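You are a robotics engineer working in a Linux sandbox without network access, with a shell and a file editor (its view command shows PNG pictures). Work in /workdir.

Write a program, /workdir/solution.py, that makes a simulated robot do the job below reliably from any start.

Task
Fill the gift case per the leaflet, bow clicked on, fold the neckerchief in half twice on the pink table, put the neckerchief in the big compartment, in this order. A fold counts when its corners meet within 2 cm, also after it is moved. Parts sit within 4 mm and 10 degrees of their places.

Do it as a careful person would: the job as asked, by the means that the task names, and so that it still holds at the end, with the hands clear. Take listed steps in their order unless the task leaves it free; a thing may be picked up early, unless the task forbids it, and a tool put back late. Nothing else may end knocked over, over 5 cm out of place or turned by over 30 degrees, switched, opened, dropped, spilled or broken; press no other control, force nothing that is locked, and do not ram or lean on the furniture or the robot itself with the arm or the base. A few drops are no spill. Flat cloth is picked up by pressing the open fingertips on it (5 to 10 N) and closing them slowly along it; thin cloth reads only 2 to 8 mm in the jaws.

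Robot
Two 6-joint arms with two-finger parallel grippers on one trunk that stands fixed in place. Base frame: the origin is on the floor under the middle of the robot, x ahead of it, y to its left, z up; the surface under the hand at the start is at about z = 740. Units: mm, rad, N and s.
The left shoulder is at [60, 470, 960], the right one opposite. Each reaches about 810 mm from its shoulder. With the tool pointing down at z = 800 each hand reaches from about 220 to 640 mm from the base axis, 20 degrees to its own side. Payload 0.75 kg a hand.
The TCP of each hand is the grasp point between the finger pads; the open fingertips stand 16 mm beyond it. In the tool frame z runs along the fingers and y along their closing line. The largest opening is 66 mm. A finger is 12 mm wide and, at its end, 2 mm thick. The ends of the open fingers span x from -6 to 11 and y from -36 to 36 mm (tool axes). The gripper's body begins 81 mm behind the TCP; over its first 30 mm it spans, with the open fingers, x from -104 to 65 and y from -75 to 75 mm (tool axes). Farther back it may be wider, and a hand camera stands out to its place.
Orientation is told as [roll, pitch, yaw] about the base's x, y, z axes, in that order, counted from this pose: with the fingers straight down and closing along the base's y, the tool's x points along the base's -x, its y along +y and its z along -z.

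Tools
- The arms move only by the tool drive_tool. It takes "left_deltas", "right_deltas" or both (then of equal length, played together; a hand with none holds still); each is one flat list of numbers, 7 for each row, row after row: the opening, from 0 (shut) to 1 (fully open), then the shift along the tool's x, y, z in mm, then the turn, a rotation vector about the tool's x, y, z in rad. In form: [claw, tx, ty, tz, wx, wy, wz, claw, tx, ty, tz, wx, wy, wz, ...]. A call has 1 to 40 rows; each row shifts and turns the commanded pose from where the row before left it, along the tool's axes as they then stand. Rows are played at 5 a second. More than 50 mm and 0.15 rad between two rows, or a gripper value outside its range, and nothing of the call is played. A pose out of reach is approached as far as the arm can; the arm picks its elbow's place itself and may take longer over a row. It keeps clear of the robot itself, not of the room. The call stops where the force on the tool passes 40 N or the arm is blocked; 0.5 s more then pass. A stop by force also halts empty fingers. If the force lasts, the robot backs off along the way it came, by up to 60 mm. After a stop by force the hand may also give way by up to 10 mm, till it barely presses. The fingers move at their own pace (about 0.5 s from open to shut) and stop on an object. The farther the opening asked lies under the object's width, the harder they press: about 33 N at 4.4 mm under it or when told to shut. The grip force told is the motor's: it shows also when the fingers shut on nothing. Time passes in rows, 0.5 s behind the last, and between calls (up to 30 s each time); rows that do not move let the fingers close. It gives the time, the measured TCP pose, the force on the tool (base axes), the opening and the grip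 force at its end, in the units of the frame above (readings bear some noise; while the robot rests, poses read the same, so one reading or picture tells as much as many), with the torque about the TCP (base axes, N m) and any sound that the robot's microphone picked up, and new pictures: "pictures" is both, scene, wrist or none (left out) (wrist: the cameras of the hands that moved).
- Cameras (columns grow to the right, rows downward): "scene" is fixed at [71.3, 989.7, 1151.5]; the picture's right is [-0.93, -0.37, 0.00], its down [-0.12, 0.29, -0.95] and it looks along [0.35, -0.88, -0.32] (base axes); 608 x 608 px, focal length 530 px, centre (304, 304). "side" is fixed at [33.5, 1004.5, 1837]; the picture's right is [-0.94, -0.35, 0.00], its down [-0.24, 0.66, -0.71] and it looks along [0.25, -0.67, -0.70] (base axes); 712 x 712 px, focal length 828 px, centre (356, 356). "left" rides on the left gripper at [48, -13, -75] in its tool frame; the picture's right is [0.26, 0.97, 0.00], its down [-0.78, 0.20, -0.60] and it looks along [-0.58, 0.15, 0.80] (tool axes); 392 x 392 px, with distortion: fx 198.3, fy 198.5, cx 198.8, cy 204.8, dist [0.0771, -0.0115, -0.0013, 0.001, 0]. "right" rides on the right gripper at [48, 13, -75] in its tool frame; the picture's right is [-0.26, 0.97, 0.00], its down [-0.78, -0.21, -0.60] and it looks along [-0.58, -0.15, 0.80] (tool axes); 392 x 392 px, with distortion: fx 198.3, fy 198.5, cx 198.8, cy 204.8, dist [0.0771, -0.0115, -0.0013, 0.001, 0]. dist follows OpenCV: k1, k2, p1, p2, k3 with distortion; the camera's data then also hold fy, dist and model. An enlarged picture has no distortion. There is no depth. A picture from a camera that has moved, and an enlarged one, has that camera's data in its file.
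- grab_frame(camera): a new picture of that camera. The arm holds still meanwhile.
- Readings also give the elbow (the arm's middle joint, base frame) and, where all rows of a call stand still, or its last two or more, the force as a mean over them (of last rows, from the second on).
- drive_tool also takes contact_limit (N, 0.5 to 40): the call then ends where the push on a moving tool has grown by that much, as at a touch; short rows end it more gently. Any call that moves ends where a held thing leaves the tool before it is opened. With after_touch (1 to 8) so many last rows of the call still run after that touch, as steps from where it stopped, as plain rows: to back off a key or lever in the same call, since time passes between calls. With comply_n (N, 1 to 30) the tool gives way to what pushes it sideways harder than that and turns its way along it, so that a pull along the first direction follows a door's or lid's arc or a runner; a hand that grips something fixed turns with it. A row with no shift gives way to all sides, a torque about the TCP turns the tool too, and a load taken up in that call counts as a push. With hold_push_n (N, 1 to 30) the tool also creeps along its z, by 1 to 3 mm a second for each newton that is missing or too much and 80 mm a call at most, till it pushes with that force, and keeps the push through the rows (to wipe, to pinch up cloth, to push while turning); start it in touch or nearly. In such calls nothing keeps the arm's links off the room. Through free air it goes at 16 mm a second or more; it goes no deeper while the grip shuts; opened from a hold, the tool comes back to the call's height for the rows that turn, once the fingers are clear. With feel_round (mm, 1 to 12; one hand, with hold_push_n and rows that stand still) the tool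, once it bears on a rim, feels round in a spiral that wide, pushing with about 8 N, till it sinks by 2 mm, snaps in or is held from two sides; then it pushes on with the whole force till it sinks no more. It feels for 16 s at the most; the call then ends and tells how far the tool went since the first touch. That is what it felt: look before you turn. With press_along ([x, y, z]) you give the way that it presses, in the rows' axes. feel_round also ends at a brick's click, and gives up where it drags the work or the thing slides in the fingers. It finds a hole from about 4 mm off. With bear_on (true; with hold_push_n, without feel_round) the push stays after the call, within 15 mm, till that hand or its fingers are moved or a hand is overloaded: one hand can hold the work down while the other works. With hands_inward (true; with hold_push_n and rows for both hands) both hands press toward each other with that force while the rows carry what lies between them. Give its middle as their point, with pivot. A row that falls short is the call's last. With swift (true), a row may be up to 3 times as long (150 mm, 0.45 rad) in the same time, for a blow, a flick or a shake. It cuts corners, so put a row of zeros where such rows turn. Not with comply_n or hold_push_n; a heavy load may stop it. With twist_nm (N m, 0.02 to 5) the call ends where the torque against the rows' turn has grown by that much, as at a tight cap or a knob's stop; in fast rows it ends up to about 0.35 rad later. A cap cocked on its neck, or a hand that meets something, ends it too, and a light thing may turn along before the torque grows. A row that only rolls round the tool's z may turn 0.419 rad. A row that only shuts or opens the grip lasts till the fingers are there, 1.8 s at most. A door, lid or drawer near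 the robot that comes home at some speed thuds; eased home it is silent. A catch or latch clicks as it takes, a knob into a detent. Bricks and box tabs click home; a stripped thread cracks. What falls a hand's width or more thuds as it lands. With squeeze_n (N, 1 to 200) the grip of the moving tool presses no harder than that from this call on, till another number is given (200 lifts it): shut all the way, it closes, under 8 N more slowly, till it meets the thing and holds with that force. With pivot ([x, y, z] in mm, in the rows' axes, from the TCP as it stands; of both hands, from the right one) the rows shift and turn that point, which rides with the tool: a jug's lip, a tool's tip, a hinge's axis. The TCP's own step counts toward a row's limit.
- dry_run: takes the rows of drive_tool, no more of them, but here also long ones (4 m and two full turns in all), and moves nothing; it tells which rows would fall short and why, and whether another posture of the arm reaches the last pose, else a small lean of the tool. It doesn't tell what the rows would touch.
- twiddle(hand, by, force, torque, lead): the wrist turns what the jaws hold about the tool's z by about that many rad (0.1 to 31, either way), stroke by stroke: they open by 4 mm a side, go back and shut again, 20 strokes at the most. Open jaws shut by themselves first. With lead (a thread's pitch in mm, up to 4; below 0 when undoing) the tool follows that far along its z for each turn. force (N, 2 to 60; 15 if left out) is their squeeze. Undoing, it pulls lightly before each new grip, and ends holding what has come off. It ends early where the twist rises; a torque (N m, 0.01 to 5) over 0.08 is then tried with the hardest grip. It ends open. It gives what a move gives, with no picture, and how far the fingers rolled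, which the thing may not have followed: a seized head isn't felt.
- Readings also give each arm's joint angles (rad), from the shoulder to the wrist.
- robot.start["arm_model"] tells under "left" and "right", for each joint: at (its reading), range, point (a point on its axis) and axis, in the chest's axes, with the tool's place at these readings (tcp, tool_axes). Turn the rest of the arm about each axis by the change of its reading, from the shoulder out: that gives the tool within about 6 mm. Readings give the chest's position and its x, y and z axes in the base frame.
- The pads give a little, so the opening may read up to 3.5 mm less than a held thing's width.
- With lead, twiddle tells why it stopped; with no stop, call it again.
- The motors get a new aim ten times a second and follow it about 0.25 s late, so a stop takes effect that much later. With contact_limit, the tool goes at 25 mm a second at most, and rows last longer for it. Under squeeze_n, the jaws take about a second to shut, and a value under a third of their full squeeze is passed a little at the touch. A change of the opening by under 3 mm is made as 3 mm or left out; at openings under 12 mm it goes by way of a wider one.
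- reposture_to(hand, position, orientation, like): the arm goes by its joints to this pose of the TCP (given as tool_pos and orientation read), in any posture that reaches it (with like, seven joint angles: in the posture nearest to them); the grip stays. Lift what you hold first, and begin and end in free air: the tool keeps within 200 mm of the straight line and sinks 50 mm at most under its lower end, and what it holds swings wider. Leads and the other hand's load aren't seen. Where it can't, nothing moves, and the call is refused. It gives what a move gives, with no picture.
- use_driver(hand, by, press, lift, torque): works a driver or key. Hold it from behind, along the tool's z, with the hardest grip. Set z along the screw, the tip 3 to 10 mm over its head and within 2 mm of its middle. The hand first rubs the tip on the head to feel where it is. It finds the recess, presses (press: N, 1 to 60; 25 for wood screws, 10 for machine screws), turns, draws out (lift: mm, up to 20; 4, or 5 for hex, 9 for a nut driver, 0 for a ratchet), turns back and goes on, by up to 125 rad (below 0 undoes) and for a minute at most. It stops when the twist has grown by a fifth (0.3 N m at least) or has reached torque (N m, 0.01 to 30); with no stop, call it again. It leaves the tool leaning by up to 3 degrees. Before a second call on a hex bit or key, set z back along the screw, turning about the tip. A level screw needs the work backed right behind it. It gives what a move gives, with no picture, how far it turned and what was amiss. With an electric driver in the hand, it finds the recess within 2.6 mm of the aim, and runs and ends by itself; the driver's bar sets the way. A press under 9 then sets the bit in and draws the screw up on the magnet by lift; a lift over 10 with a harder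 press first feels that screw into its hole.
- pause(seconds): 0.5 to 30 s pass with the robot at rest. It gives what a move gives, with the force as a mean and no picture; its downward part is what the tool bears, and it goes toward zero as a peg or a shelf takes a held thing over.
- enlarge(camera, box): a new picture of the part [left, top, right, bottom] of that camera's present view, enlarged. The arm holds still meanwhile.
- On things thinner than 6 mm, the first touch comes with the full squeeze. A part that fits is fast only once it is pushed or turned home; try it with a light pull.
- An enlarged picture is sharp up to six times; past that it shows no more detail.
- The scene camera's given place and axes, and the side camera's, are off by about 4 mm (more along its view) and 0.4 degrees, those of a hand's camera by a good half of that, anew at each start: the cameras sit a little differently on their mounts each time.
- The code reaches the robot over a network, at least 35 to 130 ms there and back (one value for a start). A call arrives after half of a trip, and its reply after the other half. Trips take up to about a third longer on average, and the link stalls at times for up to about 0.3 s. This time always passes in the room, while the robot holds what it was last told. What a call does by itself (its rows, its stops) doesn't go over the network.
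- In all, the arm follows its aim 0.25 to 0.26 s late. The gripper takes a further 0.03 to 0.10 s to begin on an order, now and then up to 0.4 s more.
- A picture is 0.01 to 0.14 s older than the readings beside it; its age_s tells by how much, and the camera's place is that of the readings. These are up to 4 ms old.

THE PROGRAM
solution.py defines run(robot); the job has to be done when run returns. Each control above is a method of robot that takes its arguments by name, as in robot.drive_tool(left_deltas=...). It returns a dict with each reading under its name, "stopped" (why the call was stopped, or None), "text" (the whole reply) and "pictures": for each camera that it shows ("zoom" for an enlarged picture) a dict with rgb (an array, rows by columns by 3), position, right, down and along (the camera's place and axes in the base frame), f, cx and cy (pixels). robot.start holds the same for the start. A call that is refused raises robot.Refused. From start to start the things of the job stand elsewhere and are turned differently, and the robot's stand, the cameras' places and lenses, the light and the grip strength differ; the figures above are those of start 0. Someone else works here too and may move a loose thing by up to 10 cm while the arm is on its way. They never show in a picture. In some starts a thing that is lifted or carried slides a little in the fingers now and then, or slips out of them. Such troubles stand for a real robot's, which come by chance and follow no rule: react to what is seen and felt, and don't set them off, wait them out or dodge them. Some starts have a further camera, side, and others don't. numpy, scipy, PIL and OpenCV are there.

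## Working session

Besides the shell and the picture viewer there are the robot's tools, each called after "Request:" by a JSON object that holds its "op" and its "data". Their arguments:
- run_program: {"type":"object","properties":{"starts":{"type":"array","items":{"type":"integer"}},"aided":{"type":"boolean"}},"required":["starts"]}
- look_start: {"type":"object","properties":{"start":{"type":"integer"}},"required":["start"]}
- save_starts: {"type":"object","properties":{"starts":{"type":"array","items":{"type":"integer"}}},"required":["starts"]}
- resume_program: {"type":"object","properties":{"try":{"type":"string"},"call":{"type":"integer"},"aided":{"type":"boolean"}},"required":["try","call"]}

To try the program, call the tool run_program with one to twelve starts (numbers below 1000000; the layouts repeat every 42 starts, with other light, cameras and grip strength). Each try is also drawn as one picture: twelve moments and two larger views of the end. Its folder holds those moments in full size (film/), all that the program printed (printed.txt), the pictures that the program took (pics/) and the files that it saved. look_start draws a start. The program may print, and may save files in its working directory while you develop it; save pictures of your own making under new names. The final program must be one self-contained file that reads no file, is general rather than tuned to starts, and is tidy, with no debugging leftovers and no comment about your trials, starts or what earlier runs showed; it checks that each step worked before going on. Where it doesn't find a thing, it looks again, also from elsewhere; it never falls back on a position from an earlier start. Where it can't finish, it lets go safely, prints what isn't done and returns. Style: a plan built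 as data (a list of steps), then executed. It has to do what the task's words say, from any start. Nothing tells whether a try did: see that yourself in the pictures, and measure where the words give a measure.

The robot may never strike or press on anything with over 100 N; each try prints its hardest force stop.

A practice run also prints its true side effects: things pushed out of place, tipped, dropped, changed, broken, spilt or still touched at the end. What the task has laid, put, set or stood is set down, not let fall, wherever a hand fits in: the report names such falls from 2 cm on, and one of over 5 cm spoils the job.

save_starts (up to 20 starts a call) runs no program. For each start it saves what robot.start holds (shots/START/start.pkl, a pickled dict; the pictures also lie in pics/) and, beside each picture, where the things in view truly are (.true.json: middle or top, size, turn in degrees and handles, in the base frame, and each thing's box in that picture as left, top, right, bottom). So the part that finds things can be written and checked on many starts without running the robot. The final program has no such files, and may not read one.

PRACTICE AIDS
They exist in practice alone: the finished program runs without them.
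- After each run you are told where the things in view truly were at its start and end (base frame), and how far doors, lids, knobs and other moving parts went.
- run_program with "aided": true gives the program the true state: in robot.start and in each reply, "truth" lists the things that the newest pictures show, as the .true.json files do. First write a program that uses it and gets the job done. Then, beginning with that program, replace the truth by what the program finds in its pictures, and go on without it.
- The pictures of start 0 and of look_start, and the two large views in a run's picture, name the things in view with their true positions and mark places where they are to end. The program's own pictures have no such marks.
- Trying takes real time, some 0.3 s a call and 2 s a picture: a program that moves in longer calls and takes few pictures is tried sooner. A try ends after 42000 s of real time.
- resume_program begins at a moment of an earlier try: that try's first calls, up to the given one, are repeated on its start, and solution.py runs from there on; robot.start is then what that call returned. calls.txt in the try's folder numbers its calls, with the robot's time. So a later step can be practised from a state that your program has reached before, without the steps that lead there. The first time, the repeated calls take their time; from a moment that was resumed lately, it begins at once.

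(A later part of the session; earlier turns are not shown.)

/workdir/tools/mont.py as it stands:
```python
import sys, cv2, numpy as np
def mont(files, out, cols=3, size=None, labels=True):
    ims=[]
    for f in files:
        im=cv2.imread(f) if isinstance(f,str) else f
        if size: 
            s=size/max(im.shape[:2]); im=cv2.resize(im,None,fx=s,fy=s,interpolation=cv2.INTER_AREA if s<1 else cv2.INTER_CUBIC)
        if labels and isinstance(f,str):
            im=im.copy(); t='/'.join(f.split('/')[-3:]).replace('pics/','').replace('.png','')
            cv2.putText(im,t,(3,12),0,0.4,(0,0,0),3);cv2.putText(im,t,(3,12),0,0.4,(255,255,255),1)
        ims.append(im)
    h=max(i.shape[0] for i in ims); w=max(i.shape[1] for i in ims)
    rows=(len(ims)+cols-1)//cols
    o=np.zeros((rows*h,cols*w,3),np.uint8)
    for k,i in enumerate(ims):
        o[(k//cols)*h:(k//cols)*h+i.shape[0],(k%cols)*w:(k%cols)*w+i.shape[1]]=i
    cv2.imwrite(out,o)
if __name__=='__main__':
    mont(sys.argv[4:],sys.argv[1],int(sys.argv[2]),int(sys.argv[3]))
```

```bash
cd /workdir; ls; wc -l src/*; ls runs | tail -5; cat tools/b.sh tools/o.sh tools/ed.py tools/lib.py
```

```text
exp
pics
runs
shots
solution.py
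src
start0
tmp
tools
   90 src/dev.py
  104 src/s1_geometry.py
  137 src/s2_shapes.py
  126 src/s3_belief.py
  272 src/s4_vision.py
  109 src/s5_arm.py
  111 src/s6_world.py
  100 src/s7_routes.py
  123 src/s8_parts.py
  165 src/s9_assembly.py
   18 src/sz_plan.py
 1355 total
015_start1
015_start10
015_start13
016_start0
016_start6
# build dev solution with a main from stdin
cat src/s*.py src/dev.py > solution.py; cat >> solution.py; echo 'run = devrun(main)' >> solution.py; python3 -c "exec(open('solution.py').read())"
n=$(ls runs | tail -1 | cut -d_ -f1); for d in runs/${n}_*; do echo == $d; grep -E "$1" $d/out.txt | cut -c1-${2:-400}; grep -A30 Traceback $d/out.txt | tail -8; done
def ed(f,*pairs):
    import glob
    f=glob.glob(f'src/{f}*')[0];s=open(f).read()
    for a,b in zip(pairs[::2],pairs[1::2]):
        if isinstance(a,tuple):
            assert s.count(a[0])==1,(s.count(a[0]),a[0]);i=s.index(a[0]);j=s.index(a[1],i+1) if a[1] else len(s);s=s[:i]+b+s[j:]
        else:
            assert s.count(a)==1,(s.count(a),a);s=s.replace(a,b)
    open(f,'w').write(s)
import glob,sys,json
sys.path.insert(0,'tools')
from mont import mont
for _f in sorted(glob.glob('src/s*.py'))+['src/dev.py']: exec(compile(open(_f).read(),_f,'exec'))
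DEV['dir']='tmp/v'
def truth(s):
    o=[]
    for f in glob.glob(f'shots/{s%42}/pics/*.true.json'):
        for t in json.load(open(f))['things']:
            if not any(u['name']==t['name'] and u.get('centre')==t.get('centre') for u in o): o.append(t)
    return o
class R: pass
SH={'long divider':(LONG_DIVIDER,'ply',0),'short divider':(SHORT_DIVIDER,'ply',90),'greeting card':(CARD,'card',0),'soap box':(Shape([(centred(38,38,78),'green')]),'green',0),'incense box':(Shape([(centred(38,38,78),'blue')]),'blue',0),'rose water bottle':(bottle('rose','gold'),'rose',0),'amber oil bottle':(bottle('amber','black'),'amber',0),'red bow':(BOW,'red',0)}
def trueworld(s):
    r=R();r.start=pickle.load(open(f'shots/{s}/start.pkl','rb'));w=World(r);tr=truth(s);c=[t for t in tr if t['name']=='gift case'][0]['centre']
    def put(n,sh,T): k=w.add(n,sh);k.put(None,T,[1e-3]*6);w.things.append(k);return k
    case=put('case',CASE,frame((*c[:2],740)));put('lr',LONG_RACK,frame((c[0],c[1]+157,740)));put('sr',SHORT_RACK,frame((c[0]-130,c[1]+270,740)))
    for t in tr:
        if t['name'] in SH: put(t['name'],SH[t['name']][0],frame(t['centre'],(0,0,np.radians(t['yaw']+SH[t['name']][2]))))
        if 'leaflet' in t['name']: put('leaflet',LEAFLET,frame((*t['centre'][:2],740),(0,0,np.radians(t['yaw']+90)))@frame((-96.5,0,0)))
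    for n in w.fixed_cameras+['left','right']: w.fit(w.first_views[n],case)
    return w
def loadsurvey(d):
    s=int(d.split('start')[1]);k=pickle.load(open(d+'/survey.pkl','rb'));r=R();r.start=pickle.load(open(f'shots/{s%42}/start.pkl','rb'));w=World(r)
    n=min(len(w.belief.mean),42);w.belief.mean[:n]=k['mean'][:n]
    for a,(q,o) in k['arms'].items(): w.arms[a].tool.joints=q
    w.case=w.add('gift case',CASE);w.case.put(None,k['case'],[0]*6);w.things.append(w.case);V=[]
    for rgb,f,c,dist,T,name in k['views']:
        V.append(View(dict(rgb=rgb.astype(np.float32),f=f[0],fy=f[1],cx=c[0]+.5,cy=c[1]+.5,dist=dist),Frozen(Node(w.belief,None,T,[0]*6,name=name))))
        V[-1].arms=list(zip([x for x,_ in w.arm_shapes()],k['vs'][len(V)-1])) if 'vs' in k else [(fingers(66),T@inv(w.cameras[name].local()))] if name in w.arms else w.arm_shapes()
        V[-1].rgb=rgb.astype(np.float32);V[-1].tints=tint(V[-1].rgb)
    DEV['truth']=truth(s);return w,V
```

```bash
cd /workdir; cat src/s1* src/s2* src/s3*
```

```text
"""Fill the gift case, fold the neckerchief twice and lay it in the big compartment.

All things are known by shape and colour only.  Their places, and the errors of the arms and
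cameras, are estimated together from outlines in the pictures.  Units: mm, rad, N.
"""
import itertools

import cv2
import numpy as np
from numpy.linalg import inv, norm
from scipy.spatial import ConvexHull
from scipy.spatial.transform import Rotation

# ---------------------------------------------------------------------------------------------
# Geometry and kinematics
# ---------------------------------------------------------------------------------------------

TABLE_Z = 740.0
UP = np.array([0.0, 0.0, 1.0])
TOOL_DOWN = np.diag([-1.0, 1.0, -1.0, 1.0])
FINGERTIP = np.array([4.5, 0.0, 16.0])
FULL_OPENING = 66.0

SHOULDERS = {"left": np.array([60.0, 470.0, 960.0]), "right": np.array([60.0, -470.0, 960.0])}
LINKS = np.array([[0, 0, 0], [0, 0, 0], [59.5, 0, 300], [0, 0, 0], [0, 0, 300], [0, 0, 199.75]])
AXES = np.eye(3)[[2, 1, 1, 2, 1, 2]]
JOINT_MIN = np.array([-3.05, -1.81, 0.45, -3.05, 0.15, -3.05])
JOINT_MAX = np.array([3.05, 1.22, 2.9, 3.05, 2.19, 3.05])


class Trouble(Exception):
    """A step did not work out."""


def frame(shift=(0, 0, 0), turn=(0, 0, 0)):
    pose = np.eye(4)
    pose[:3, :3] = cv2.Rodrigues(np.array(turn, float))[0]
    pose[:3, 3] = shift
    return pose


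def yawed(angle):
    return frame(turn=(0, 0, angle))


def raised(pose, height):
    return frame((0, 0, height)) @ pose


def apply(pose, points):
    return np.asarray(points, float) @ pose[:3, :3].T + pose[:3, 3]


def turn_of(pose):
    return Rotation.from_matrix(pose[:3, :3]).as_rotvec()


def heading(vector):
    return np.arctan2(vector[1], vector[0])


def unit(vector):
    return vector / (norm(vector, axis=-1, keepdims=True) + 1e-12)


def line(start, end, step, turn_step=0.1):
    """Evenly spaced poses after start, up to end."""
    shift, turn = end[:3, 3] - start[:3, 3], turn_of(inv(start) @ end)
    count = int(max(norm(shift) / step, norm(turn) / turn_step)) + 1
    return [frame(shift * k / count) @ start @ frame(turn=turn * k / count) for k in range(1, count + 1)]


def link_frames(side, joints):
    frames = [frame(SHOULDERS[side])]
    for link, axis, angle in zip(LINKS, AXES, joints):
        frames.append(frames[-1] @ frame(link, axis * angle))
    return frames[1:]


def joints_for(side, pose):
    """Elbow-up joint angles for a tool pose; beyond reach the arm comes out straight."""
    wrist = pose[:3, 3] - LINKS[5, 2] * pose[:3, 2] - SHOULDERS[side]
    upper, fore, crank = norm(LINKS[2]), LINKS[4, 2], np.arctan2(LINKS[2, 0], LINKS[2, 2])
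    bend = np.arccos(np.clip((wrist @ wrist - upper ** 2 - fore ** 2) / (2 * upper * fore), -1, 1))
    waist = heading(wrist)
    shoulder = (np.arctan2(norm(wrist[:2]), wrist[2]) - crank
                - np.arctan2(fore * np.sin(bend), upper + fore * np.cos(bend)))
    elbow = bend + crank
    rest = (yawed(waist) @ frame(turn=(0, shoulder + elbow, 0))).T @ pose
    return np.array([waist, shoulder, elbow, heading(rest[:, 2]), np.arccos(np.clip(rest[2, 2], -1, 1)),
                     np.arctan2(rest[2, 1], -rest[2, 0])])


def joint_axes(frames):
    return np.array([f[:3, :3] @ axis for f, axis in zip(frames, AXES)]), np.array([f[:3, 3] for f in frames])


def gravity_torques(frames):
    axes, origins = joint_axes(frames)
    torques = np.zeros(6)
    for link, mass, centre in ((1, 0.8, (20, 0, 220)), (3, 0.7, (0, 0, 170)), (5, 0.9, (-10, 0, -110))):
        arms = apply(frames[link], centre) - origins
        torques[:link + 1] += (9.81e-3 * mass * (arms[:, 0] * axes[:, 1] - arms[:, 1] * axes[:, 0]))[:link + 1]
    return torques


# ---------------------------------------------------------------------------------------------
# What things look like
# ---------------------------------------------------------------------------------------------

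# Mean and spread of (red over green, blue over green, brightness), as logarithms, in a picture
# that is balanced on the table top.
TABLE_RGB = np.array([195.0, 152.0, 143.0])
COLOURS = {
    "table": ((0.23, -0.06, -0.08), (0.04, 0.04, 0.25)),
    "wood": ((0.28, -0.2, -1.0), (0.06, 0.05, 0.22)),
    "cream": ((0.05, -0.12, 0.18), (0.035, 0.04, 0.2)),
    "gold": ((0.29, -0.7, -0.55), (0.08, 0.14, 0.35)),
    "rack": ((0.04, -0.01, -0.72), (0.06, 0.035, 0.35)),
    "ply": ((0.24, -0.34, -0.4), (0.05, 0.055, 0.4)),
    "card": ((0.12, -0.11, -0.25), (0.07, 0.04, 0.28)),
    "black": ((0.09, -0.06, -1.28), (0.06, 0.04, 0.25)),
    "green": ((-0.22, -0.28, -0.6), (0.16, 0.08, 0.3)),
    "blue": ((-0.04, 0.32, -0.75), (0.14, 0.14, 0.3)),
    "rose": ((0.9, 0.25, -0.62), (0.2, 0.09, 0.25)),
    "amber": ((0.47, -0.92, -0.7), (0.1, 0.22, 0.25)),
    "red": ((1.08, 0.1, -0.95), (0.28, 0.08, 0.35)),
    "paper": ((0.05, -0.07, 0.18), (0.04, 0.045, 0.2)),
    "purple": ((0.5, 0.7, -0.4), (0.12, 0.2, 0.3)),
}


def block(xs, ys, zs):
    return np.array(list(itertools.product(xs, ys, zs)), float)


def wall(xs, ys, height, radius):
    """A block whose top and upright edges are rounded."""
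    points = []
    for rise, swing in itertools.product(np.radians([0, 30, 60, 90]), np.radians([0, 45, 90])):
        dx, dy, dz = radius * (1 - np.array([np.cos(rise) * np.cos(swing), np.cos(rise) * np.sin(swing),
                                             np.sin(rise)]))
        points.append(block((xs[0] + dx, xs[1] - dx), (ys[0] + dy, ys[1] - dy), (0, height - dz)))
    return np.vstack(points)


def turned(profile, centre=(0, 0), sides=20):
    """A round solid from (radius, height) pairs."""
    angles = np.arange(sides) * 2 * np.pi / sides
    return np.array([(centre[0] + r * np.cos(a), centre[1] + r * np.sin(a), z) for r, z in profile for a in angles])


class Shape:
    """A union of convex solids, each given as (corner points, colour name or None)."""

    def __init__(self, solids):
        self.points = np.vstack([points for points, _ in solids])
        self.colours = np.array([colour or "" for _, colour in solids], "U8")
        self.low, self.high = self.points.min(0), self.points.max(0)
        self.middle, self.radius = (self.low + self.high) / 2, norm(self.high - self.low) / 2
        planes, edges, self.first_planes, first_point = [], [], [], 0
        for solid, (points, _) in enumerate(solids):
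            hull = ConvexHull(points)
            _, firsts, faces = np.unique(hull.equations.round(5) + 0.0, axis=0, return_index=True,
                                         return_inverse=True)
            faces = faces.ravel() + len(planes)
            self.first_planes.append(len(planes))
            planes += list(hull.equations[firsts])
            for (face, corner), other in np.ndenumerate(hull.neighbors):
                if faces[face] < faces[other]:
                    ends = np.delete(hull.simplices[face], corner) + first_point
                    edges.append([*ends, faces[face], faces[other], solid])
            first_point += len(points)
        self.planes, self.edges = np.array(planes), np.array(edges)

    def distances(self, points):
        """From each point to each solid; negative inside, too small off its corners."""
        return np.maximum.reduceat(points @ self.planes[:, :3].T + self.planes[:, 3], self.first_planes, 1)

    def cast(self, origin, rays):
        """How far each ray goes till it meets a solid, and which one that is."""
        slopes = rays @ self.planes[:, :3].T + 1e-12
        reach = -(self.planes[:, :3] @ origin + self.planes[:, 3]) / slopes
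        enter = np.maximum.reduceat(np.where(slopes < 0, reach, -np.inf), self.first_planes, 1)
        leave = np.minimum.reduceat(np.where(slopes > 0, reach, np.inf), self.first_planes, 1)
        enter[(enter >= leave) | (enter <= 0)] = np.inf
        return enter.min(1), enter.argmin(1)


def centred(x, y, z):
    return block((-x / 2, x / 2), (-y / 2, y / 2), (-z / 2, z / 2))


def bottle(liquid, cap):
    return Shape([(turned([(19, -45), (19, 12.5), (12, 20)]), liquid),
                  (turned([(12.4, 20), (12.4, 42.5), (11.7, 44.3), (10, 45)]), cap)])


def fingers(opening):
    """Both fingers in the tool frame."""
    blade = np.vstack([block((-0.65, 9.7), (0, 0.25), (16,)), block((20.1,), (3.7, 22.5), (-35,)),
                       block((-25.9,), (7, 11), (-55,))])
    knuckle = np.vstack([block((21.4 + 7.1 * np.cos(a),), (9.6, 25), (-48.8 + 7.1 * np.sin(a),))
                         for a in np.radians([-10, 20, 50, 80, 110, 150, 200])])
    root = np.vstack([block((28.2,), (9.1, 26), (-49.8,)), block((-29,), (6, 25), (-55, -70)),
                      block((23,), (9.1, 27), (-70,))])
    return Shape([((points + (0, opening / 2, 0)) * (1, side, 1), colour) for side in (1, -1)
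                  for points, colour in ((blade, "black"), (knuckle, "black"), (root, None))])


# The case's frame lies on the table under its middle; x points to the wall with pin and clip.
FLOOR, RIM, PIN_X, CLIP_Y = 6.0, 36.0, 138.6, -60.0
CASE = Shape([(block((-135, 135), (-100, 100), (0, FLOOR)), "cream"),
              (wall((-142, -135), (-107, 107), RIM, 2.5), "wood"), (wall((135, 142), (-107, 107), RIM, 2.5), "wood"),
              (wall((-142, 142), (-107, -100), RIM, 2.5), "wood"), (wall((-142, 142), (100, 107), RIM, 2.5), "wood"),
              (turned([(2.5, RIM), (2.5, 43), (1.5, 44)], (PIN_X, 0), 12), "gold"),
              (block((135, 142), (-89, -31), (RIM, 50)), "gold")]
             + [(block((-135, -131), (y + 2.4 * s, y + 5.4 * s), (FLOOR, 34)), "wood")
                for y in (-50, 0, 50) for s in (1, -1)]
             + [(block((-79 + 2.9 * s, -79 + 5.9 * s), (96 * end, 100 * end), (FLOOR, 34)), "wood")
                for end in (1, -1) for s in (1, -1)])
LONG_RACK = Shape([(block((-110, 110), (-18, 18), (0, 18)), "rack")])
SHORT_RACK = Shape([(block((-34, 34), (-66, 66), (0, 18)), "rack")])
LEAFLET = Shape([(np.vstack([block((0, 5), (-210, 210), (0,)), block((122, 127), (-210, 210), (265,))]), "paper"),
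                 (np.vstack([block((8, 193), (-170, 170), (0,)), block((118,), (-170, 170), (230,))]), None)])
TABLE = Shape([(block((205, 955), (-900, 900), (TABLE_Z - 40, TABLE_Z)), "table")])
STAND = Shape([(block((-300, 160), (-700, 700), (760, 840)), None)])

# Each loose part's frame lies in its middle.
LONG_DIVIDER = Shape([(centred(199, 5, 38), "ply")]
                     + [(block((x - 5.4, x + 5.4), (2.5 * face, 6.5 * face), (-19, 9)), "wood")
                        for x in (-50, 0, 50) for face in (1, -1)])
SHORT_DIVIDER = Shape([(centred(53, 4, 38), "ply")])
CARD = Shape([(centred(50, 2, 42), "card")])
BOW = Shape([(turned([(12, -3), (18, 0), (18, 4), (10, 11)]), "red"), (turned([(8, -12), (8, -3)]), "red")])

# The arm's bulk, by the link that carries it.
ARM_SHAPES = {1: Shape([(block((-35, 35), (-50, 50), (-120, 80)), None), (block((-20, 20), (-25, 25), (0, 300)), None)]),
              3: Shape([(block((-28, 28), (-48, 48), (-25, 110)), None), (block((-24, 24), (-30, 30), (110, 315)), None)]),
              5: Shape([(block((-33, 33), (-80, 80), (-102, -70)), None), (block((-28, 28), (-32, 32), (-205, -102)), None),
                        (block((-118, -25), (-26, 26), (-148, -97)), None), (block((49, 70), (-25, 25), (-102, -76)), None)])}


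# ---------------------------------------------------------------------------------------------
# Where things are: one Kalman filter over all poses and all errors of the arms and cameras
# ---------------------------------------------------------------------------------------------

def on_table(shift, turn):
    """The spread of a pose that can only slide and turn on a level surface."""
    return shift, shift, 0, 0, 0, turn


def twists(axes, origins):
    """Motions (velocity at the base origin, spin) for turns about the given lines."""
    return np.c_[np.cross(origins, axes), axes].T


def free_twists(axes, origin):
    return np.c_[np.r_[axes, np.zeros((3, 3))], twists(axes.T, origin)]


class Belief:
    def __init__(self):
        self.mean, self.cov = np.zeros(0), np.zeros((0, 0))

    def add(self, spread):
        slots = np.arange(len(spread)) + len(self.mean)
        self.mean, self.cov = np.pad(self.mean, (0, len(spread))), np.pad(self.cov, (0, len(spread)))
        self.loosen(slots, spread)
        return slots

    def loosen(self, slots, spread):
        self.cov[slots, slots] += np.square(spread)

    def fade(self, slots, spread, keep=0.0):
        """Keeps only a share of what is known about these slots."""
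        self.mean[slots] *= keep
        self.cov[slots] *= keep
        self.cov[:, slots] *= keep
        self.loosen(slots, np.array(spread) * np.sqrt(1 - keep ** 2))


class Node:
    """An uncertain pose, relative to a parent or to the base."""

    def __init__(self, belief, parent, anchor, spread, shape=None, name=""):
        self.belief, self.parent, self.anchor, self.shape, self.name = belief, parent, anchor, shape, name
        self.slots = belief.add(spread)

    def put(self, parent, anchor, spread):
        self.parent, self.anchor = parent, anchor
        self.belief.fade(self.slots, spread)

    def loosen(self, spread):
        self.belief.loosen(self.slots, spread)

    def local(self):
        change = self.belief.mean[self.slots]
        return frame(self.anchor[:3, 3] + change[:3], change[3:]) @ frame(-self.anchor[:3, 3]) @ self.anchor

    def pose(self):
        return self.parent.pose() @ self.local() if self.parent else self.local()

    def motions(self):
        """How the pose moves with each number of the belief."""
        motions = self.parent.motions() if self.parent else np.zeros((6, len(self.belief.mean)))
        axes = self.parent.pose()[:3, :3] if self.parent else np.eye(3)
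        motions[:, self.slots] = free_twists(axes, self.pose()[:3, 3])
        return motions


class Frozen:
    """A pose that stays as it was when a picture was taken."""

    def __init__(self, node):
        self.belief, self.name, self.anchor = node.belief, node.name, node.pose()

    def pose(self):
        return self.anchor

    def motions(self):
        return np.zeros((6, len(self.belief.mean)))


class Tool:
    """Where a hand truly is: its joint readings, corrected for offsets, sag and a shifted mount."""
    WOBBLE = (0.45, 0.45, 0.45, 0.002, 0.002, 0.002)

    def __init__(self, belief, side):
        self.belief, self.side = belief, side
        self.offsets = belief.add([0.03, 0.03, 0.03, 0.045, 0.03, 0.03])
        self.sag = belief.add([0, 0.001, 0.001, 0.008, 0.006, 0])
        self.mount = belief.add([7, 7, 7])
        self.wobble = belief.add(self.WOBBLE)
        self.joints, self.load, self.opening = np.zeros(6), np.zeros(6), FULL_OPENING

    def read(self, reply):
        pose = frame(reply[self.side + "_tool_pos"],
                     Rotation.from_euler("xyz", reply[self.side + "_orientation"]).as_rotvec()) @ TOOL_DOWN
        joints = joints_for(self.side, pose)
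        self.belief.fade(self.wobble, self.WOBBLE, 0.75 * np.exp(-norm(joints - self.joints) / 0.5))
        self.joints, self.opening = joints, reply[self.side + "_opening"]
        self.load = gravity_torques(link_frames(self.side, joints))

    def frames(self):
        mean = self.belief.mean
        frames = link_frames(self.side, self.joints + mean[self.offsets] + mean[self.sag] * self.load)
        frames[-1] = frames[-1] @ frame(*mean[self.wobble].reshape(2, 3))
        return [frame(mean[self.mount]) @ f for f in frames]

    def pose(self):
        return self.frames()[-1]

    def motions(self):
        frames = self.frames()
        motions = np.zeros((6, len(self.belief.mean)))
        motions[:, self.offsets] = twists(*joint_axes(frames))
        motions[:, self.sag] = motions[:, self.offsets] * self.load
        motions[:3, self.mount] = np.eye(3)
        motions[:, self.wobble] = free_twists(frames[-1][:3, :3], frames[-1][:3, 3])
        return motions

    def readings_at(self, pose):
        """What the joints read when the hand truly is at pose."""
        mean = self.belief.mean
        joints = joints_for(self.side, frame(-mean[self.mount]) @ pose @ inv(frame(*mean[self.wobble].reshape(2, 3))))
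        return joints - mean[self.offsets] - mean[self.sag] * gravity_torques(link_frames(self.side, joints))
```

```bash
cd /workdir; cat src/s4* src/s5*
```

```text
# ---------------------------------------------------------------------------------------------
# Pictures
# ---------------------------------------------------------------------------------------------

def sample(image, pixels):
    return cv2.remap(image, pixels.astype(np.float32), None, cv2.INTER_LINEAR, borderMode=cv2.BORDER_REPLICATE)


def tint(rgb):
    logs = np.log((rgb + 20) / np.float32(TABLE_RGB.mean() + 20))
    return np.stack([logs[..., 0] - logs[..., 1], logs[..., 2] - logs[..., 1], logs.mean(-1)], -1)


def likeness(tints, colour):
    mean, spread = np.array(COLOURS[colour], np.float32)
    return (1 + np.square((tints - mean) / spread).sum(-1) / 6) ** -4


class View:
    """A picture, balanced on the table's colour, with the camera that took it."""
    STRANGE = 0.0002  # the likeness of any pixel to colours that are not listed

    def __init__(self, picture, camera, balance=1.0, arms=()):
        self.camera, self.pose, self.arms = camera, camera.pose(), list(arms)
        self.rgb = cv2.GaussianBlur((np.asarray(picture["rgb"]) * balance).astype(np.float32), (0, 0), 0.7)
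        self.size = np.array(self.rgb.shape[1::-1])
        self.focal = np.array([picture["f"], picture.get("fy", picture["f"])])
        self.centre = np.array([picture["cx"], picture["cy"]]) - 0.5
        self.distortion = np.array(picture.get("dist", np.zeros(5)), float)
        self.tints, self.likenesses, self.masks = tint(self.rgb), {}, {}

    def project(self, points):
        local = apply(inv(self.pose), points)
        x, y = np.moveaxis(local[..., :2] / np.maximum(local[..., 2:], 1e-3), -1, 0)
        k1, k2, p1, p2, _ = self.distortion
        r2 = np.minimum(x * x + y * y, 3)
        gain = 1 + k1 * r2 + k2 * r2 * r2 + np.clip(2 * (p1 * y + p2 * x), -0.1, 0.1)
        return np.stack([x * gain + p2 * r2, y * gain + p1 * r2], -1) * self.focal + self.centre

    def rays(self, pixels):
        flat = (np.asarray(pixels, float) - self.centre) / self.focal
        if self.distortion.any():
            flat = cv2.undistortPoints(flat[:, None], np.eye(3), self.distortion)[:, 0]
        return unit(np.c_[flat, np.ones(len(flat))]) @ self.pose[:3, :3].T

    def shows(self, pixels, margin=0):
        return ((pixels > margin) & (pixels < self.size - 1 - margin)).all(-1)

    def grid(self, count):
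        steps = (np.arange(count) + 0.5) / count
        return np.stack(np.meshgrid(steps, steps), -1).reshape(-1, 2) * self.size

    def mask(self, colour, against=""):
        """For each pixel, the chance that it has this colour rather than the other, or any other."""
        if (colour, against) not in self.masks:
            rivals = [colour, against] if against else list(COLOURS)
            for name in set(rivals) - set(self.likenesses):
                self.likenesses[name] = likeness(self.tints, name)
            total = sum(self.likenesses[name] for name in rivals) + self.STRANGE
            self.masks[colour, against] = self.likenesses[colour] / total
        return self.masks[colour, against]


def cast(view, scene, pixels):
    """For each pixel: distance, index in the scene, solid and colour of what should be seen there."""
    rays, eye = view.rays(pixels), view.pose[:3, 3]
    depth, colour = np.full(len(rays), np.inf), np.full(len(rays), "", "U8")
    index, solid = np.full((2, len(rays)), -1)
    for k, (shape, pose) in enumerate(scene):
        near = np.flatnonzero(norm(np.cross(rays, apply(pose, shape.middle) - eye), axis=1) < shape.radius)
        if len(near):
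            reach, hit = shape.cast(apply(inv(pose), eye), rays[near] @ pose[:3, :3])
            closer = reach < depth[near]
            near, hit = near[closer], hit[closer]
            depth[near], index[near], solid[near], colour[near] = reach[closer], k, hit, shape.colours[hit]
    return depth, index, solid, colour


class Outline:
    """Points on the visible outline of a shape, with the colours expected on both sides."""

    def __init__(self, view, shape, pose, others, count=300):
        self.view = view
        eye = view.pose[:3, 3]
        facing = shape.planes[:, :3] @ apply(inv(pose), eye) + shape.planes[:, 3] > 0
        edges = shape.edges[facing[shape.edges[:, 2]] != facing[shape.edges[:, 3]]]
        starts, ends = apply(pose, shape.points[edges[:, 0]]), apply(pose, shape.points[edges[:, 1]])
        lengths = np.r_[0, np.cumsum(norm(ends - starts, axis=1))]
        along = np.interp((np.arange(4000) + 0.5) / 4000 * lengths[-1], lengths, np.arange(len(lengths)))
        edge = along.astype(int)
        points = starts[edge] + (ends - starts)[edge] * (along - edge)[:, None]
        pixels = view.project(points)
        tangents = view.project(points + unit(ends - starts)[edge] * lengths[-1] / 4000) - pixels
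        run = np.cumsum(norm(tangents, axis=1) * view.shows(pixels, 5))
        keep = np.flatnonzero(np.diff(run // max(2.5, run[-1] / count), prepend=0))
        self.points, self.pixels, self.normals = points[keep], pixels[keep], unit(tangents[keep] @ [[0, 1], [-1, 0]])
        self.pairs = []
        if len(keep):
            self.keep_visible(edges[edge[keep], 4], [(shape, pose)] + others)

    def keep_visible(self, solids, scene):
        view = self.view
        sides = np.r_[self.pixels - 1.2 * self.normals, self.pixels + 1.2 * self.normals]
        depth, index, solid, colour = (a.reshape(2, -1) for a in cast(view, scene, sides))
        own = (index == 0) & (solid == solids)
        flip = own[1]
        self.normals[flip] *= -1
        depth[:, flip], colour[:, flip] = depth[::-1, flip], colour[::-1, flip]
        distance = norm(self.points - view.pose[:3, 3], axis=1)
        keep = ((own[0] != own[1]) & (colour[0] != colour[1]) & (colour[0] != "")
                & (depth[1] > distance * (1 - 8 / view.focal[0]) - 3))
        self.points, self.pixels, self.normals = self.points[keep], self.pixels[keep], self.normals[keep]
        inner, outer = colour[:, keep]
        self.pairs = [(pair, (inner == pair[0]) & (outer == pair[1])) for pair in sorted(set(zip(inner, outer)))]
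        self.trust = np.where(outer == "", 0.3, 1.0)

    def __len__(self):
        return len(self.points)

    def contrast(self, pixels, gap):
        """How well the colours on both sides of trial places (point, trial, 2) fit, from 0 to 1."""
        fit = np.zeros(pixels.shape[:2])
        for pair, chosen in self.pairs:
            mask, step = self.view.mask(*pair), gap * self.normals[chosen, None]
            fit[chosen] = sample(mask, pixels[chosen] - step) * (1 - sample(mask, pixels[chosen] + step))
        return fit

    def match(self, reach):
        """For each point, the offset of the best edge along its normal, and how good that is."""
        steps = np.arange(-reach - 2, reach + 3)
        pixels = self.pixels[:, None] + steps[:, None] * self.normals[:, None]
        across = (self.normals @ [[0, 1], [-1, 0]])[:, None]
        profile = sum(sample(self.view.rgb, pixels + k * across) for k in (-1, 0, 1)) / 3
        slope = norm(profile[:, 2:] - profile[:, :-2], axis=2) / 2
        before, here, after = slope[:, :-2], slope[:, 1:-1], slope[:, 2:]
        quality = ((here >= before) & (here > after)) * np.clip(here / 6, 0, 1) * self.contrast(pixels[:, 2:-2], 2.2)
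        offsets = steps[2:-2] + np.clip((before - after) / np.minimum(before - 2 * here + after, -1e-6) / 2, -1, 1)
        best = (quality * here ** 0.3 * np.exp(-0.5 * (offsets / reach) ** 2)).argmax(1)
        rows = np.arange(len(self))
        return offsets[rows, best], quality[rows, best]

    def flows(self):
        """How each point moves in the picture for a motion of the shape: (point, 2, 6)."""
        slopes = np.stack([self.view.project(self.points + 0.01 * axis) - self.pixels for axis in np.eye(3)], -1) * 100
        return np.concatenate([slopes, np.cross(self.points[:, None], slopes)], -1)

    def search(self, flows, dice):
        """The mix of the given flows (point, 2, mode), each of unit spread, that fits best."""
        modes = flows.shape[2]
        mean, root = np.zeros(modes), np.eye(modes) * 1.2
        for _ in range(7):
            trials = np.r_[[mean], mean + dice.standard_normal((400, modes)) @ root.T]
            blur = np.sqrt(np.square(np.einsum("pi,pim->pm", self.normals, flows @ root)).sum(1).mean())
            pixels = self.pixels[:, None] + (flows @ trials.T).transpose(0, 2, 1)
            fit = self.contrast(pixels, 2.2) + self.contrast(pixels, max(2.2, 0.5 * blur))
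            scores = self.trust @ fit / self.trust.sum() - 0.006 * np.square(trials).sum(1)
            best = trials[np.argsort(-scores)[:25]]
            mean, root = best[:8].mean(0), np.linalg.cholesky(np.cov(best.T) * 1.2 + 1e-6 * np.eye(modes))
            if blur < 1.5:
                break
        return best[0]


def fit(view, node, others, dice, need=0.45):
    """Fits the node's outline to the view; the belief takes it over if that share of it is seen."""
    belief = node.belief
    prior, gain, effect, share = belief.mean.copy(), None, None, 0.0
    for stage, reach in enumerate((0, 6, 3, 2)):
        view.pose = view.camera.pose()
        outline = Outline(view, node.shape, node.pose(), others, 150 if stage == 0 else 400)
        if len(outline) < 12:
            share = 0.0
            break
        effect = node.motions() - view.camera.motions()
        values, vectors = np.linalg.eigh(effect @ belief.cov @ effect.T + 1e-12 * np.eye(6))
        root = vectors * np.sqrt(np.maximum(values, 1e-13))
        effect = inv(root) @ effect
        gain = belief.cov @ effect.T
        flows = outline.flows() @ root
        slopes = np.einsum("pi,pim->pm", outline.normals, flows)
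        if stage == 0:
            if norm(slopes, axis=1).mean() > 2:
                belief.mean = prior + gain @ outline.search(flows, dice)
            continue
        offsets, quality = outline.match(reach)
        pixels_per_mm = view.focal[0] / norm(outline.points - view.pose[:3, 3], axis=1)
        noise = np.hypot(0.5, 0.25 * pixels_per_mm)
        now = change = effect @ (belief.mean - prior)
        for scale in (reach, reach / 2, reach / 3, reach / 3):
            misses = offsets - slopes @ (change - now)
            weights = quality * outline.trust / (1 + (misses / np.maximum(scale, noise)) ** 2) ** 2
            weights /= noise ** 2 * max(1.0, weights.sum() / 25)
            information = slopes.T @ (weights[:, None] * slopes) + np.eye(6)
            change = np.linalg.solve(information, slopes.T @ (weights * (offsets + slopes @ now)))
        belief.mean = prior + gain @ change
        share = outline.trust @ ((quality > 0.25) & (abs(misses) < 2.5 * noise)) / outline.trust.sum()
    trace(view, node, outline, share)  # DEV
    if share >= need:
        belief.cov = belief.cov - gain @ (np.eye(6) - inv(information)) @ gain.T
    else:
        belief.mean = prior
    view.pose = view.camera.pose()
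    return share


class TableMap:
    """Colours seen over the table, layer by layer, as several views agree on them."""
    CELL = 4.0
    XS, YS = np.arange(150, 950, CELL), np.arange(-850, 850, CELL)

    def __init__(self, views, known=()):
        self.views, self.layers, self.sights = views, {}, {}
        self.depths = [np.minimum(cast(view, view.arms + [(STAND, np.eye(4)), *known], view.grid(100))[0], 1e4)
                       for view in views]
        patches = cv2.findContours(cv2.erode(np.uint8(self.layer("table", 1) > 0.55), np.ones((7, 7))),
                                   cv2.RETR_EXTERNAL, cv2.CHAIN_APPROX_SIMPLE)[0]
        patches = [patch for patch in patches if cv2.contourArea(patch) > 300]
        self.top = np.full((len(self.XS), len(self.YS)), not patches, np.uint8)
        if patches:
            cv2.fillConvexPoly(self.top, cv2.convexHull(np.vstack(patches)), 1)
        self.top &= np.any([norm(self.grid(0) - shoulder, axis=2) < 850 for shoulder in SHOULDERS.values()], 0)

    def grid(self, height):
        return np.stack(np.meshgrid(self.XS, self.YS, [TABLE_Z + height], indexing="ij"), -1)[:, :, 0]

    def layer(self, colour, height):
        if height not in self.sights:
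            self.sights[height] = []
            for view, depth in zip(self.views, self.depths):
                at, distance = view.project(self.grid(height)), norm(self.grid(height) - view.pose[:3, 3], axis=2)
                free = cv2.erode(depth.reshape(100, 100).astype(np.float32), np.ones((3, 3)))
                sharpness = np.minimum(1, 2.5 * view.focal[0] / distance) ** 2
                weight = view.shows(at) * (sample(free, at / view.size * 100 - 0.5) > distance) * sharpness
                self.sights[height].append((view, at.astype(np.float32), weight.astype(np.float32)))
        if (colour, height) not in self.layers:
            seen = sum(sample(view.mask(colour), at) * weight for view, at, weight in self.sights[height])
            self.layers[colour, height] = seen / (sum(weight for _, _, weight in self.sights[height]) + 0.6)
        return self.layers[colour, height]

    def find(self, shape, colours, stances, count=4):
        """The likeliest poses of a shape as (score, pose); stances are its poses over the origin."""
        found = []
        half = int(shape.radius / self.CELL) + 5
        steps = np.arange(-half, half + 1) * self.CELL
        for stance, yaws in stances:
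            top = apply(stance, shape.points)[:, 2].max()
            slices = []
            for height in [h for h in (1, 14, 30, 54, 120, 200) if h < top]:
                grid = np.stack(np.meshgrid(steps, steps, [height], indexing="ij"), -1).reshape(-1, 3)
                distances = shape.distances(apply(inv(stance), grid))
                for colour in colours:
                    distance = distances[:, shape.colours == colour].min(1).reshape(len(steps), -1)
                    inside, around = distance < 1, (distance > 6) & (distance < 20)
                    if inside.any():
                        kernel = inside / inside.sum() - 0.7 * around / around.sum()
                        slices.append((self.layer(colour, height), kernel.astype(np.float32)))
            for yaw in yaws:
                spin = cv2.getRotationMatrix2D((half, half), np.degrees(yaw), 1)
                scores = sum(cv2.filter2D(layer, -1, cv2.warpAffine(kernel, spin, kernel.shape),
                                          borderType=cv2.BORDER_CONSTANT) for layer, kernel in slices)
                scores *= self.top / len(slices)
                for _ in range(count):
                    i, j = np.unravel_index(scores.argmax(), scores.shape)
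                    found.append((scores[i, j], frame((self.XS[i], self.YS[j], TABLE_Z), (0, 0, yaw)) @ stance))
                    scores[max(i - 6, 0):i + 7, max(j - 6, 0):j + 7] = -1
        best = []
        for score, pose in sorted(found, key=lambda entry: -entry[0]):
            if all(norm(pose[:3, 3] - other[:3, 3]) > 25 or pose[2, :3] @ other[2, :3] < 0.9 for _, other in best):
                best.append((score, pose))
        return best[:count]


# ---------------------------------------------------------------------------------------------
# Moving an arm
# ---------------------------------------------------------------------------------------------

class Arm:
    """Drives one soft arm: each joint is aimed past its goal by its sag and its friction."""
    SAG = np.array([0, -0.0019, 0.002, -0.015, -0.025, 0])
    PLAY = np.array([0.002, 0.004, 0.003, 0.003, 0.004, 0.003])
    PLAY_PER_LOAD = np.array([0, 0.0016, 0, 0, 0, 0])

    def __init__(self, robot, belief, side):
        self.robot, self.side, self.tool = robot, side, Tool(belief, side)
        self.hand = Node(belief, self.tool, np.eye(4), np.zeros(6), name=side + " hand")
        self.grip, self.bias, self.held = FULL_OPENING, np.zeros(6), None
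        self.read(robot.start)
        self.command = self.tool.joints

    def read(self, reply):
        if self.hand.shape is None or abs(reply[self.side + "_opening"] - self.tool.opening) > 0.05:
            self.hand.shape = fingers(reply[self.side + "_opening"])
        self.tool.read(reply)
        self.force = np.array(reply[self.side + "_ft_force"])

    def pose(self):
        return self.tool.pose()

    def shapes(self):
        frames = self.tool.frames()
        return [(shape, frames[link]) for link, shape in [*ARM_SHAPES.items(), (5, self.hand.shape)]]

    def tip(self):
        return apply(self.pose(), FINGERTIP)

    def reaches(self, pose, margin=0.03):
        joints = self.tool.readings_at(pose)
        return bool((joints > JOINT_MIN + margin).all() and (joints < JOINT_MAX - margin).all())

    def friction(self, joints):
        """The middle and half the width of the band of commands in which the joints stay there."""
        load = gravity_torques(link_frames(self.side, joints))
        return joints + self.bias + self.SAG * load, self.PLAY + self.PLAY_PER_LOAD * abs(load)

    def aims(self, path):
        """Commands that first take up the play and then lead the joints along the path."""
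        middle, play = self.friction(self.tool.joints)
        lead, last, aims = np.clip((self.command - middle) / play, -1, 1), self.tool.joints, []
        for joints in path:
            lead = np.clip(lead + (joints - last) / 0.001, -1, 1)
            if not aims:
                aims.append(middle + 0.8 * lead * play)
            middle, play = self.friction(joints)
            aims.append(middle + lead * play)
            last = joints
        return np.clip(aims, JOINT_MIN - 0.1 * (JOINT_MIN > 0), JOINT_MAX)

    def follow(self, path, grips=None, learn=0.0, **options):
        """Runs through joint readings; learn is how much of the final miss goes into the bias."""
        drive({self: path}, {self: grips}, **options)
        self.bias = np.clip(self.bias + learn * (path[-1] - self.tool.joints), -0.025, 0.025)

    def move(self, pose, step=8.0, learn=0.0, **options):
        """Goes in a straight line, by step mm a row."""
        self.follow([self.tool.readings_at(p) for p in line(self.pose(), pose, step)], learn=learn, **options)

    def settle(self, pose, tolerance=1.0, point=FINGERTIP, tries=6):
        """Corrects in free air till the given point of the tool is within the tolerance of its goal."""
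        for _ in range(tries):
            miss = apply(self.pose(), point) - apply(pose, point)
            if norm(miss / tolerance) < 1 and norm(turn_of(inv(pose) @ self.pose())) < 0.012:
                break
            self.move(pose, learn=0.55)
        note("settle", _, apply(self.pose(), point) - apply(pose, point))  # DEV

    def set_grip(self, opening, **options):
        self.grip = opening
        self.read(self.robot.drive_tool(**{self.side + "_deltas": [opening / FULL_OPENING] + [0] * 6}, **options))

    def resync(self):
        """Makes the robot's commanded pose equal to ours again; in free air only."""
        self.command = np.clip(self.friction(self.tool.joints)[0], JOINT_MIN, JOINT_MAX)
        pose = link_frames(self.side, self.command)[-1]
        angles = Rotation.from_matrix((pose @ TOOL_DOWN)[:3, :3]).as_euler("xyz")
        self.read(self.robot.reposture_to(hand=self.side, position=pose[:3, 3].tolist(), orientation=angles.tolist()))


def drive(paths, grips, **options):
    """Plays equally long joint paths on one or both arms, with an opening for each step if given."""
    rows = {arm: [] for arm in paths}
    for k, aims in enumerate(zip(*[arm.aims(path) for arm, path in paths.items()])):
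        legs = [[link_frames(arm.side, joints)[-1] for joints in (arm.command, aim)] for arm, aim in zip(paths, aims)]
        count = max(len(line(*leg, 48, 0.145)) for leg in legs)
        for arm, aim, (start, end) in zip(paths, aims, legs):
            arm.command = aim
            if k and grips.get(arm) is not None:
                arm.grip = grips[arm][k - 1]
            shift, turn = (inv(start) @ end)[:3, 3] / count, turn_of(inv(start) @ end) / count
            rows[arm] += [[arm.grip / FULL_OPENING, *apply(frame(turn=-turn * i), shift), *turn] for i in range(count)]
    for first in range(0, len(rows[arm]), 40):
        reply = arm.robot.drive_tool(**{a.side + "_deltas": np.ravel(rows[a][first:first + 40]).tolist() for a in rows},
                                     **options)
        for moved in rows:
            moved.read(reply)
            record(moved, paths[moved], reply)  # DEV
        if reply["stopped"] or "now the measured one" in reply["text"]:
            for moved in rows:
                moved.command = moved.tool.joints
            raise Trouble("the arm was stopped")
```

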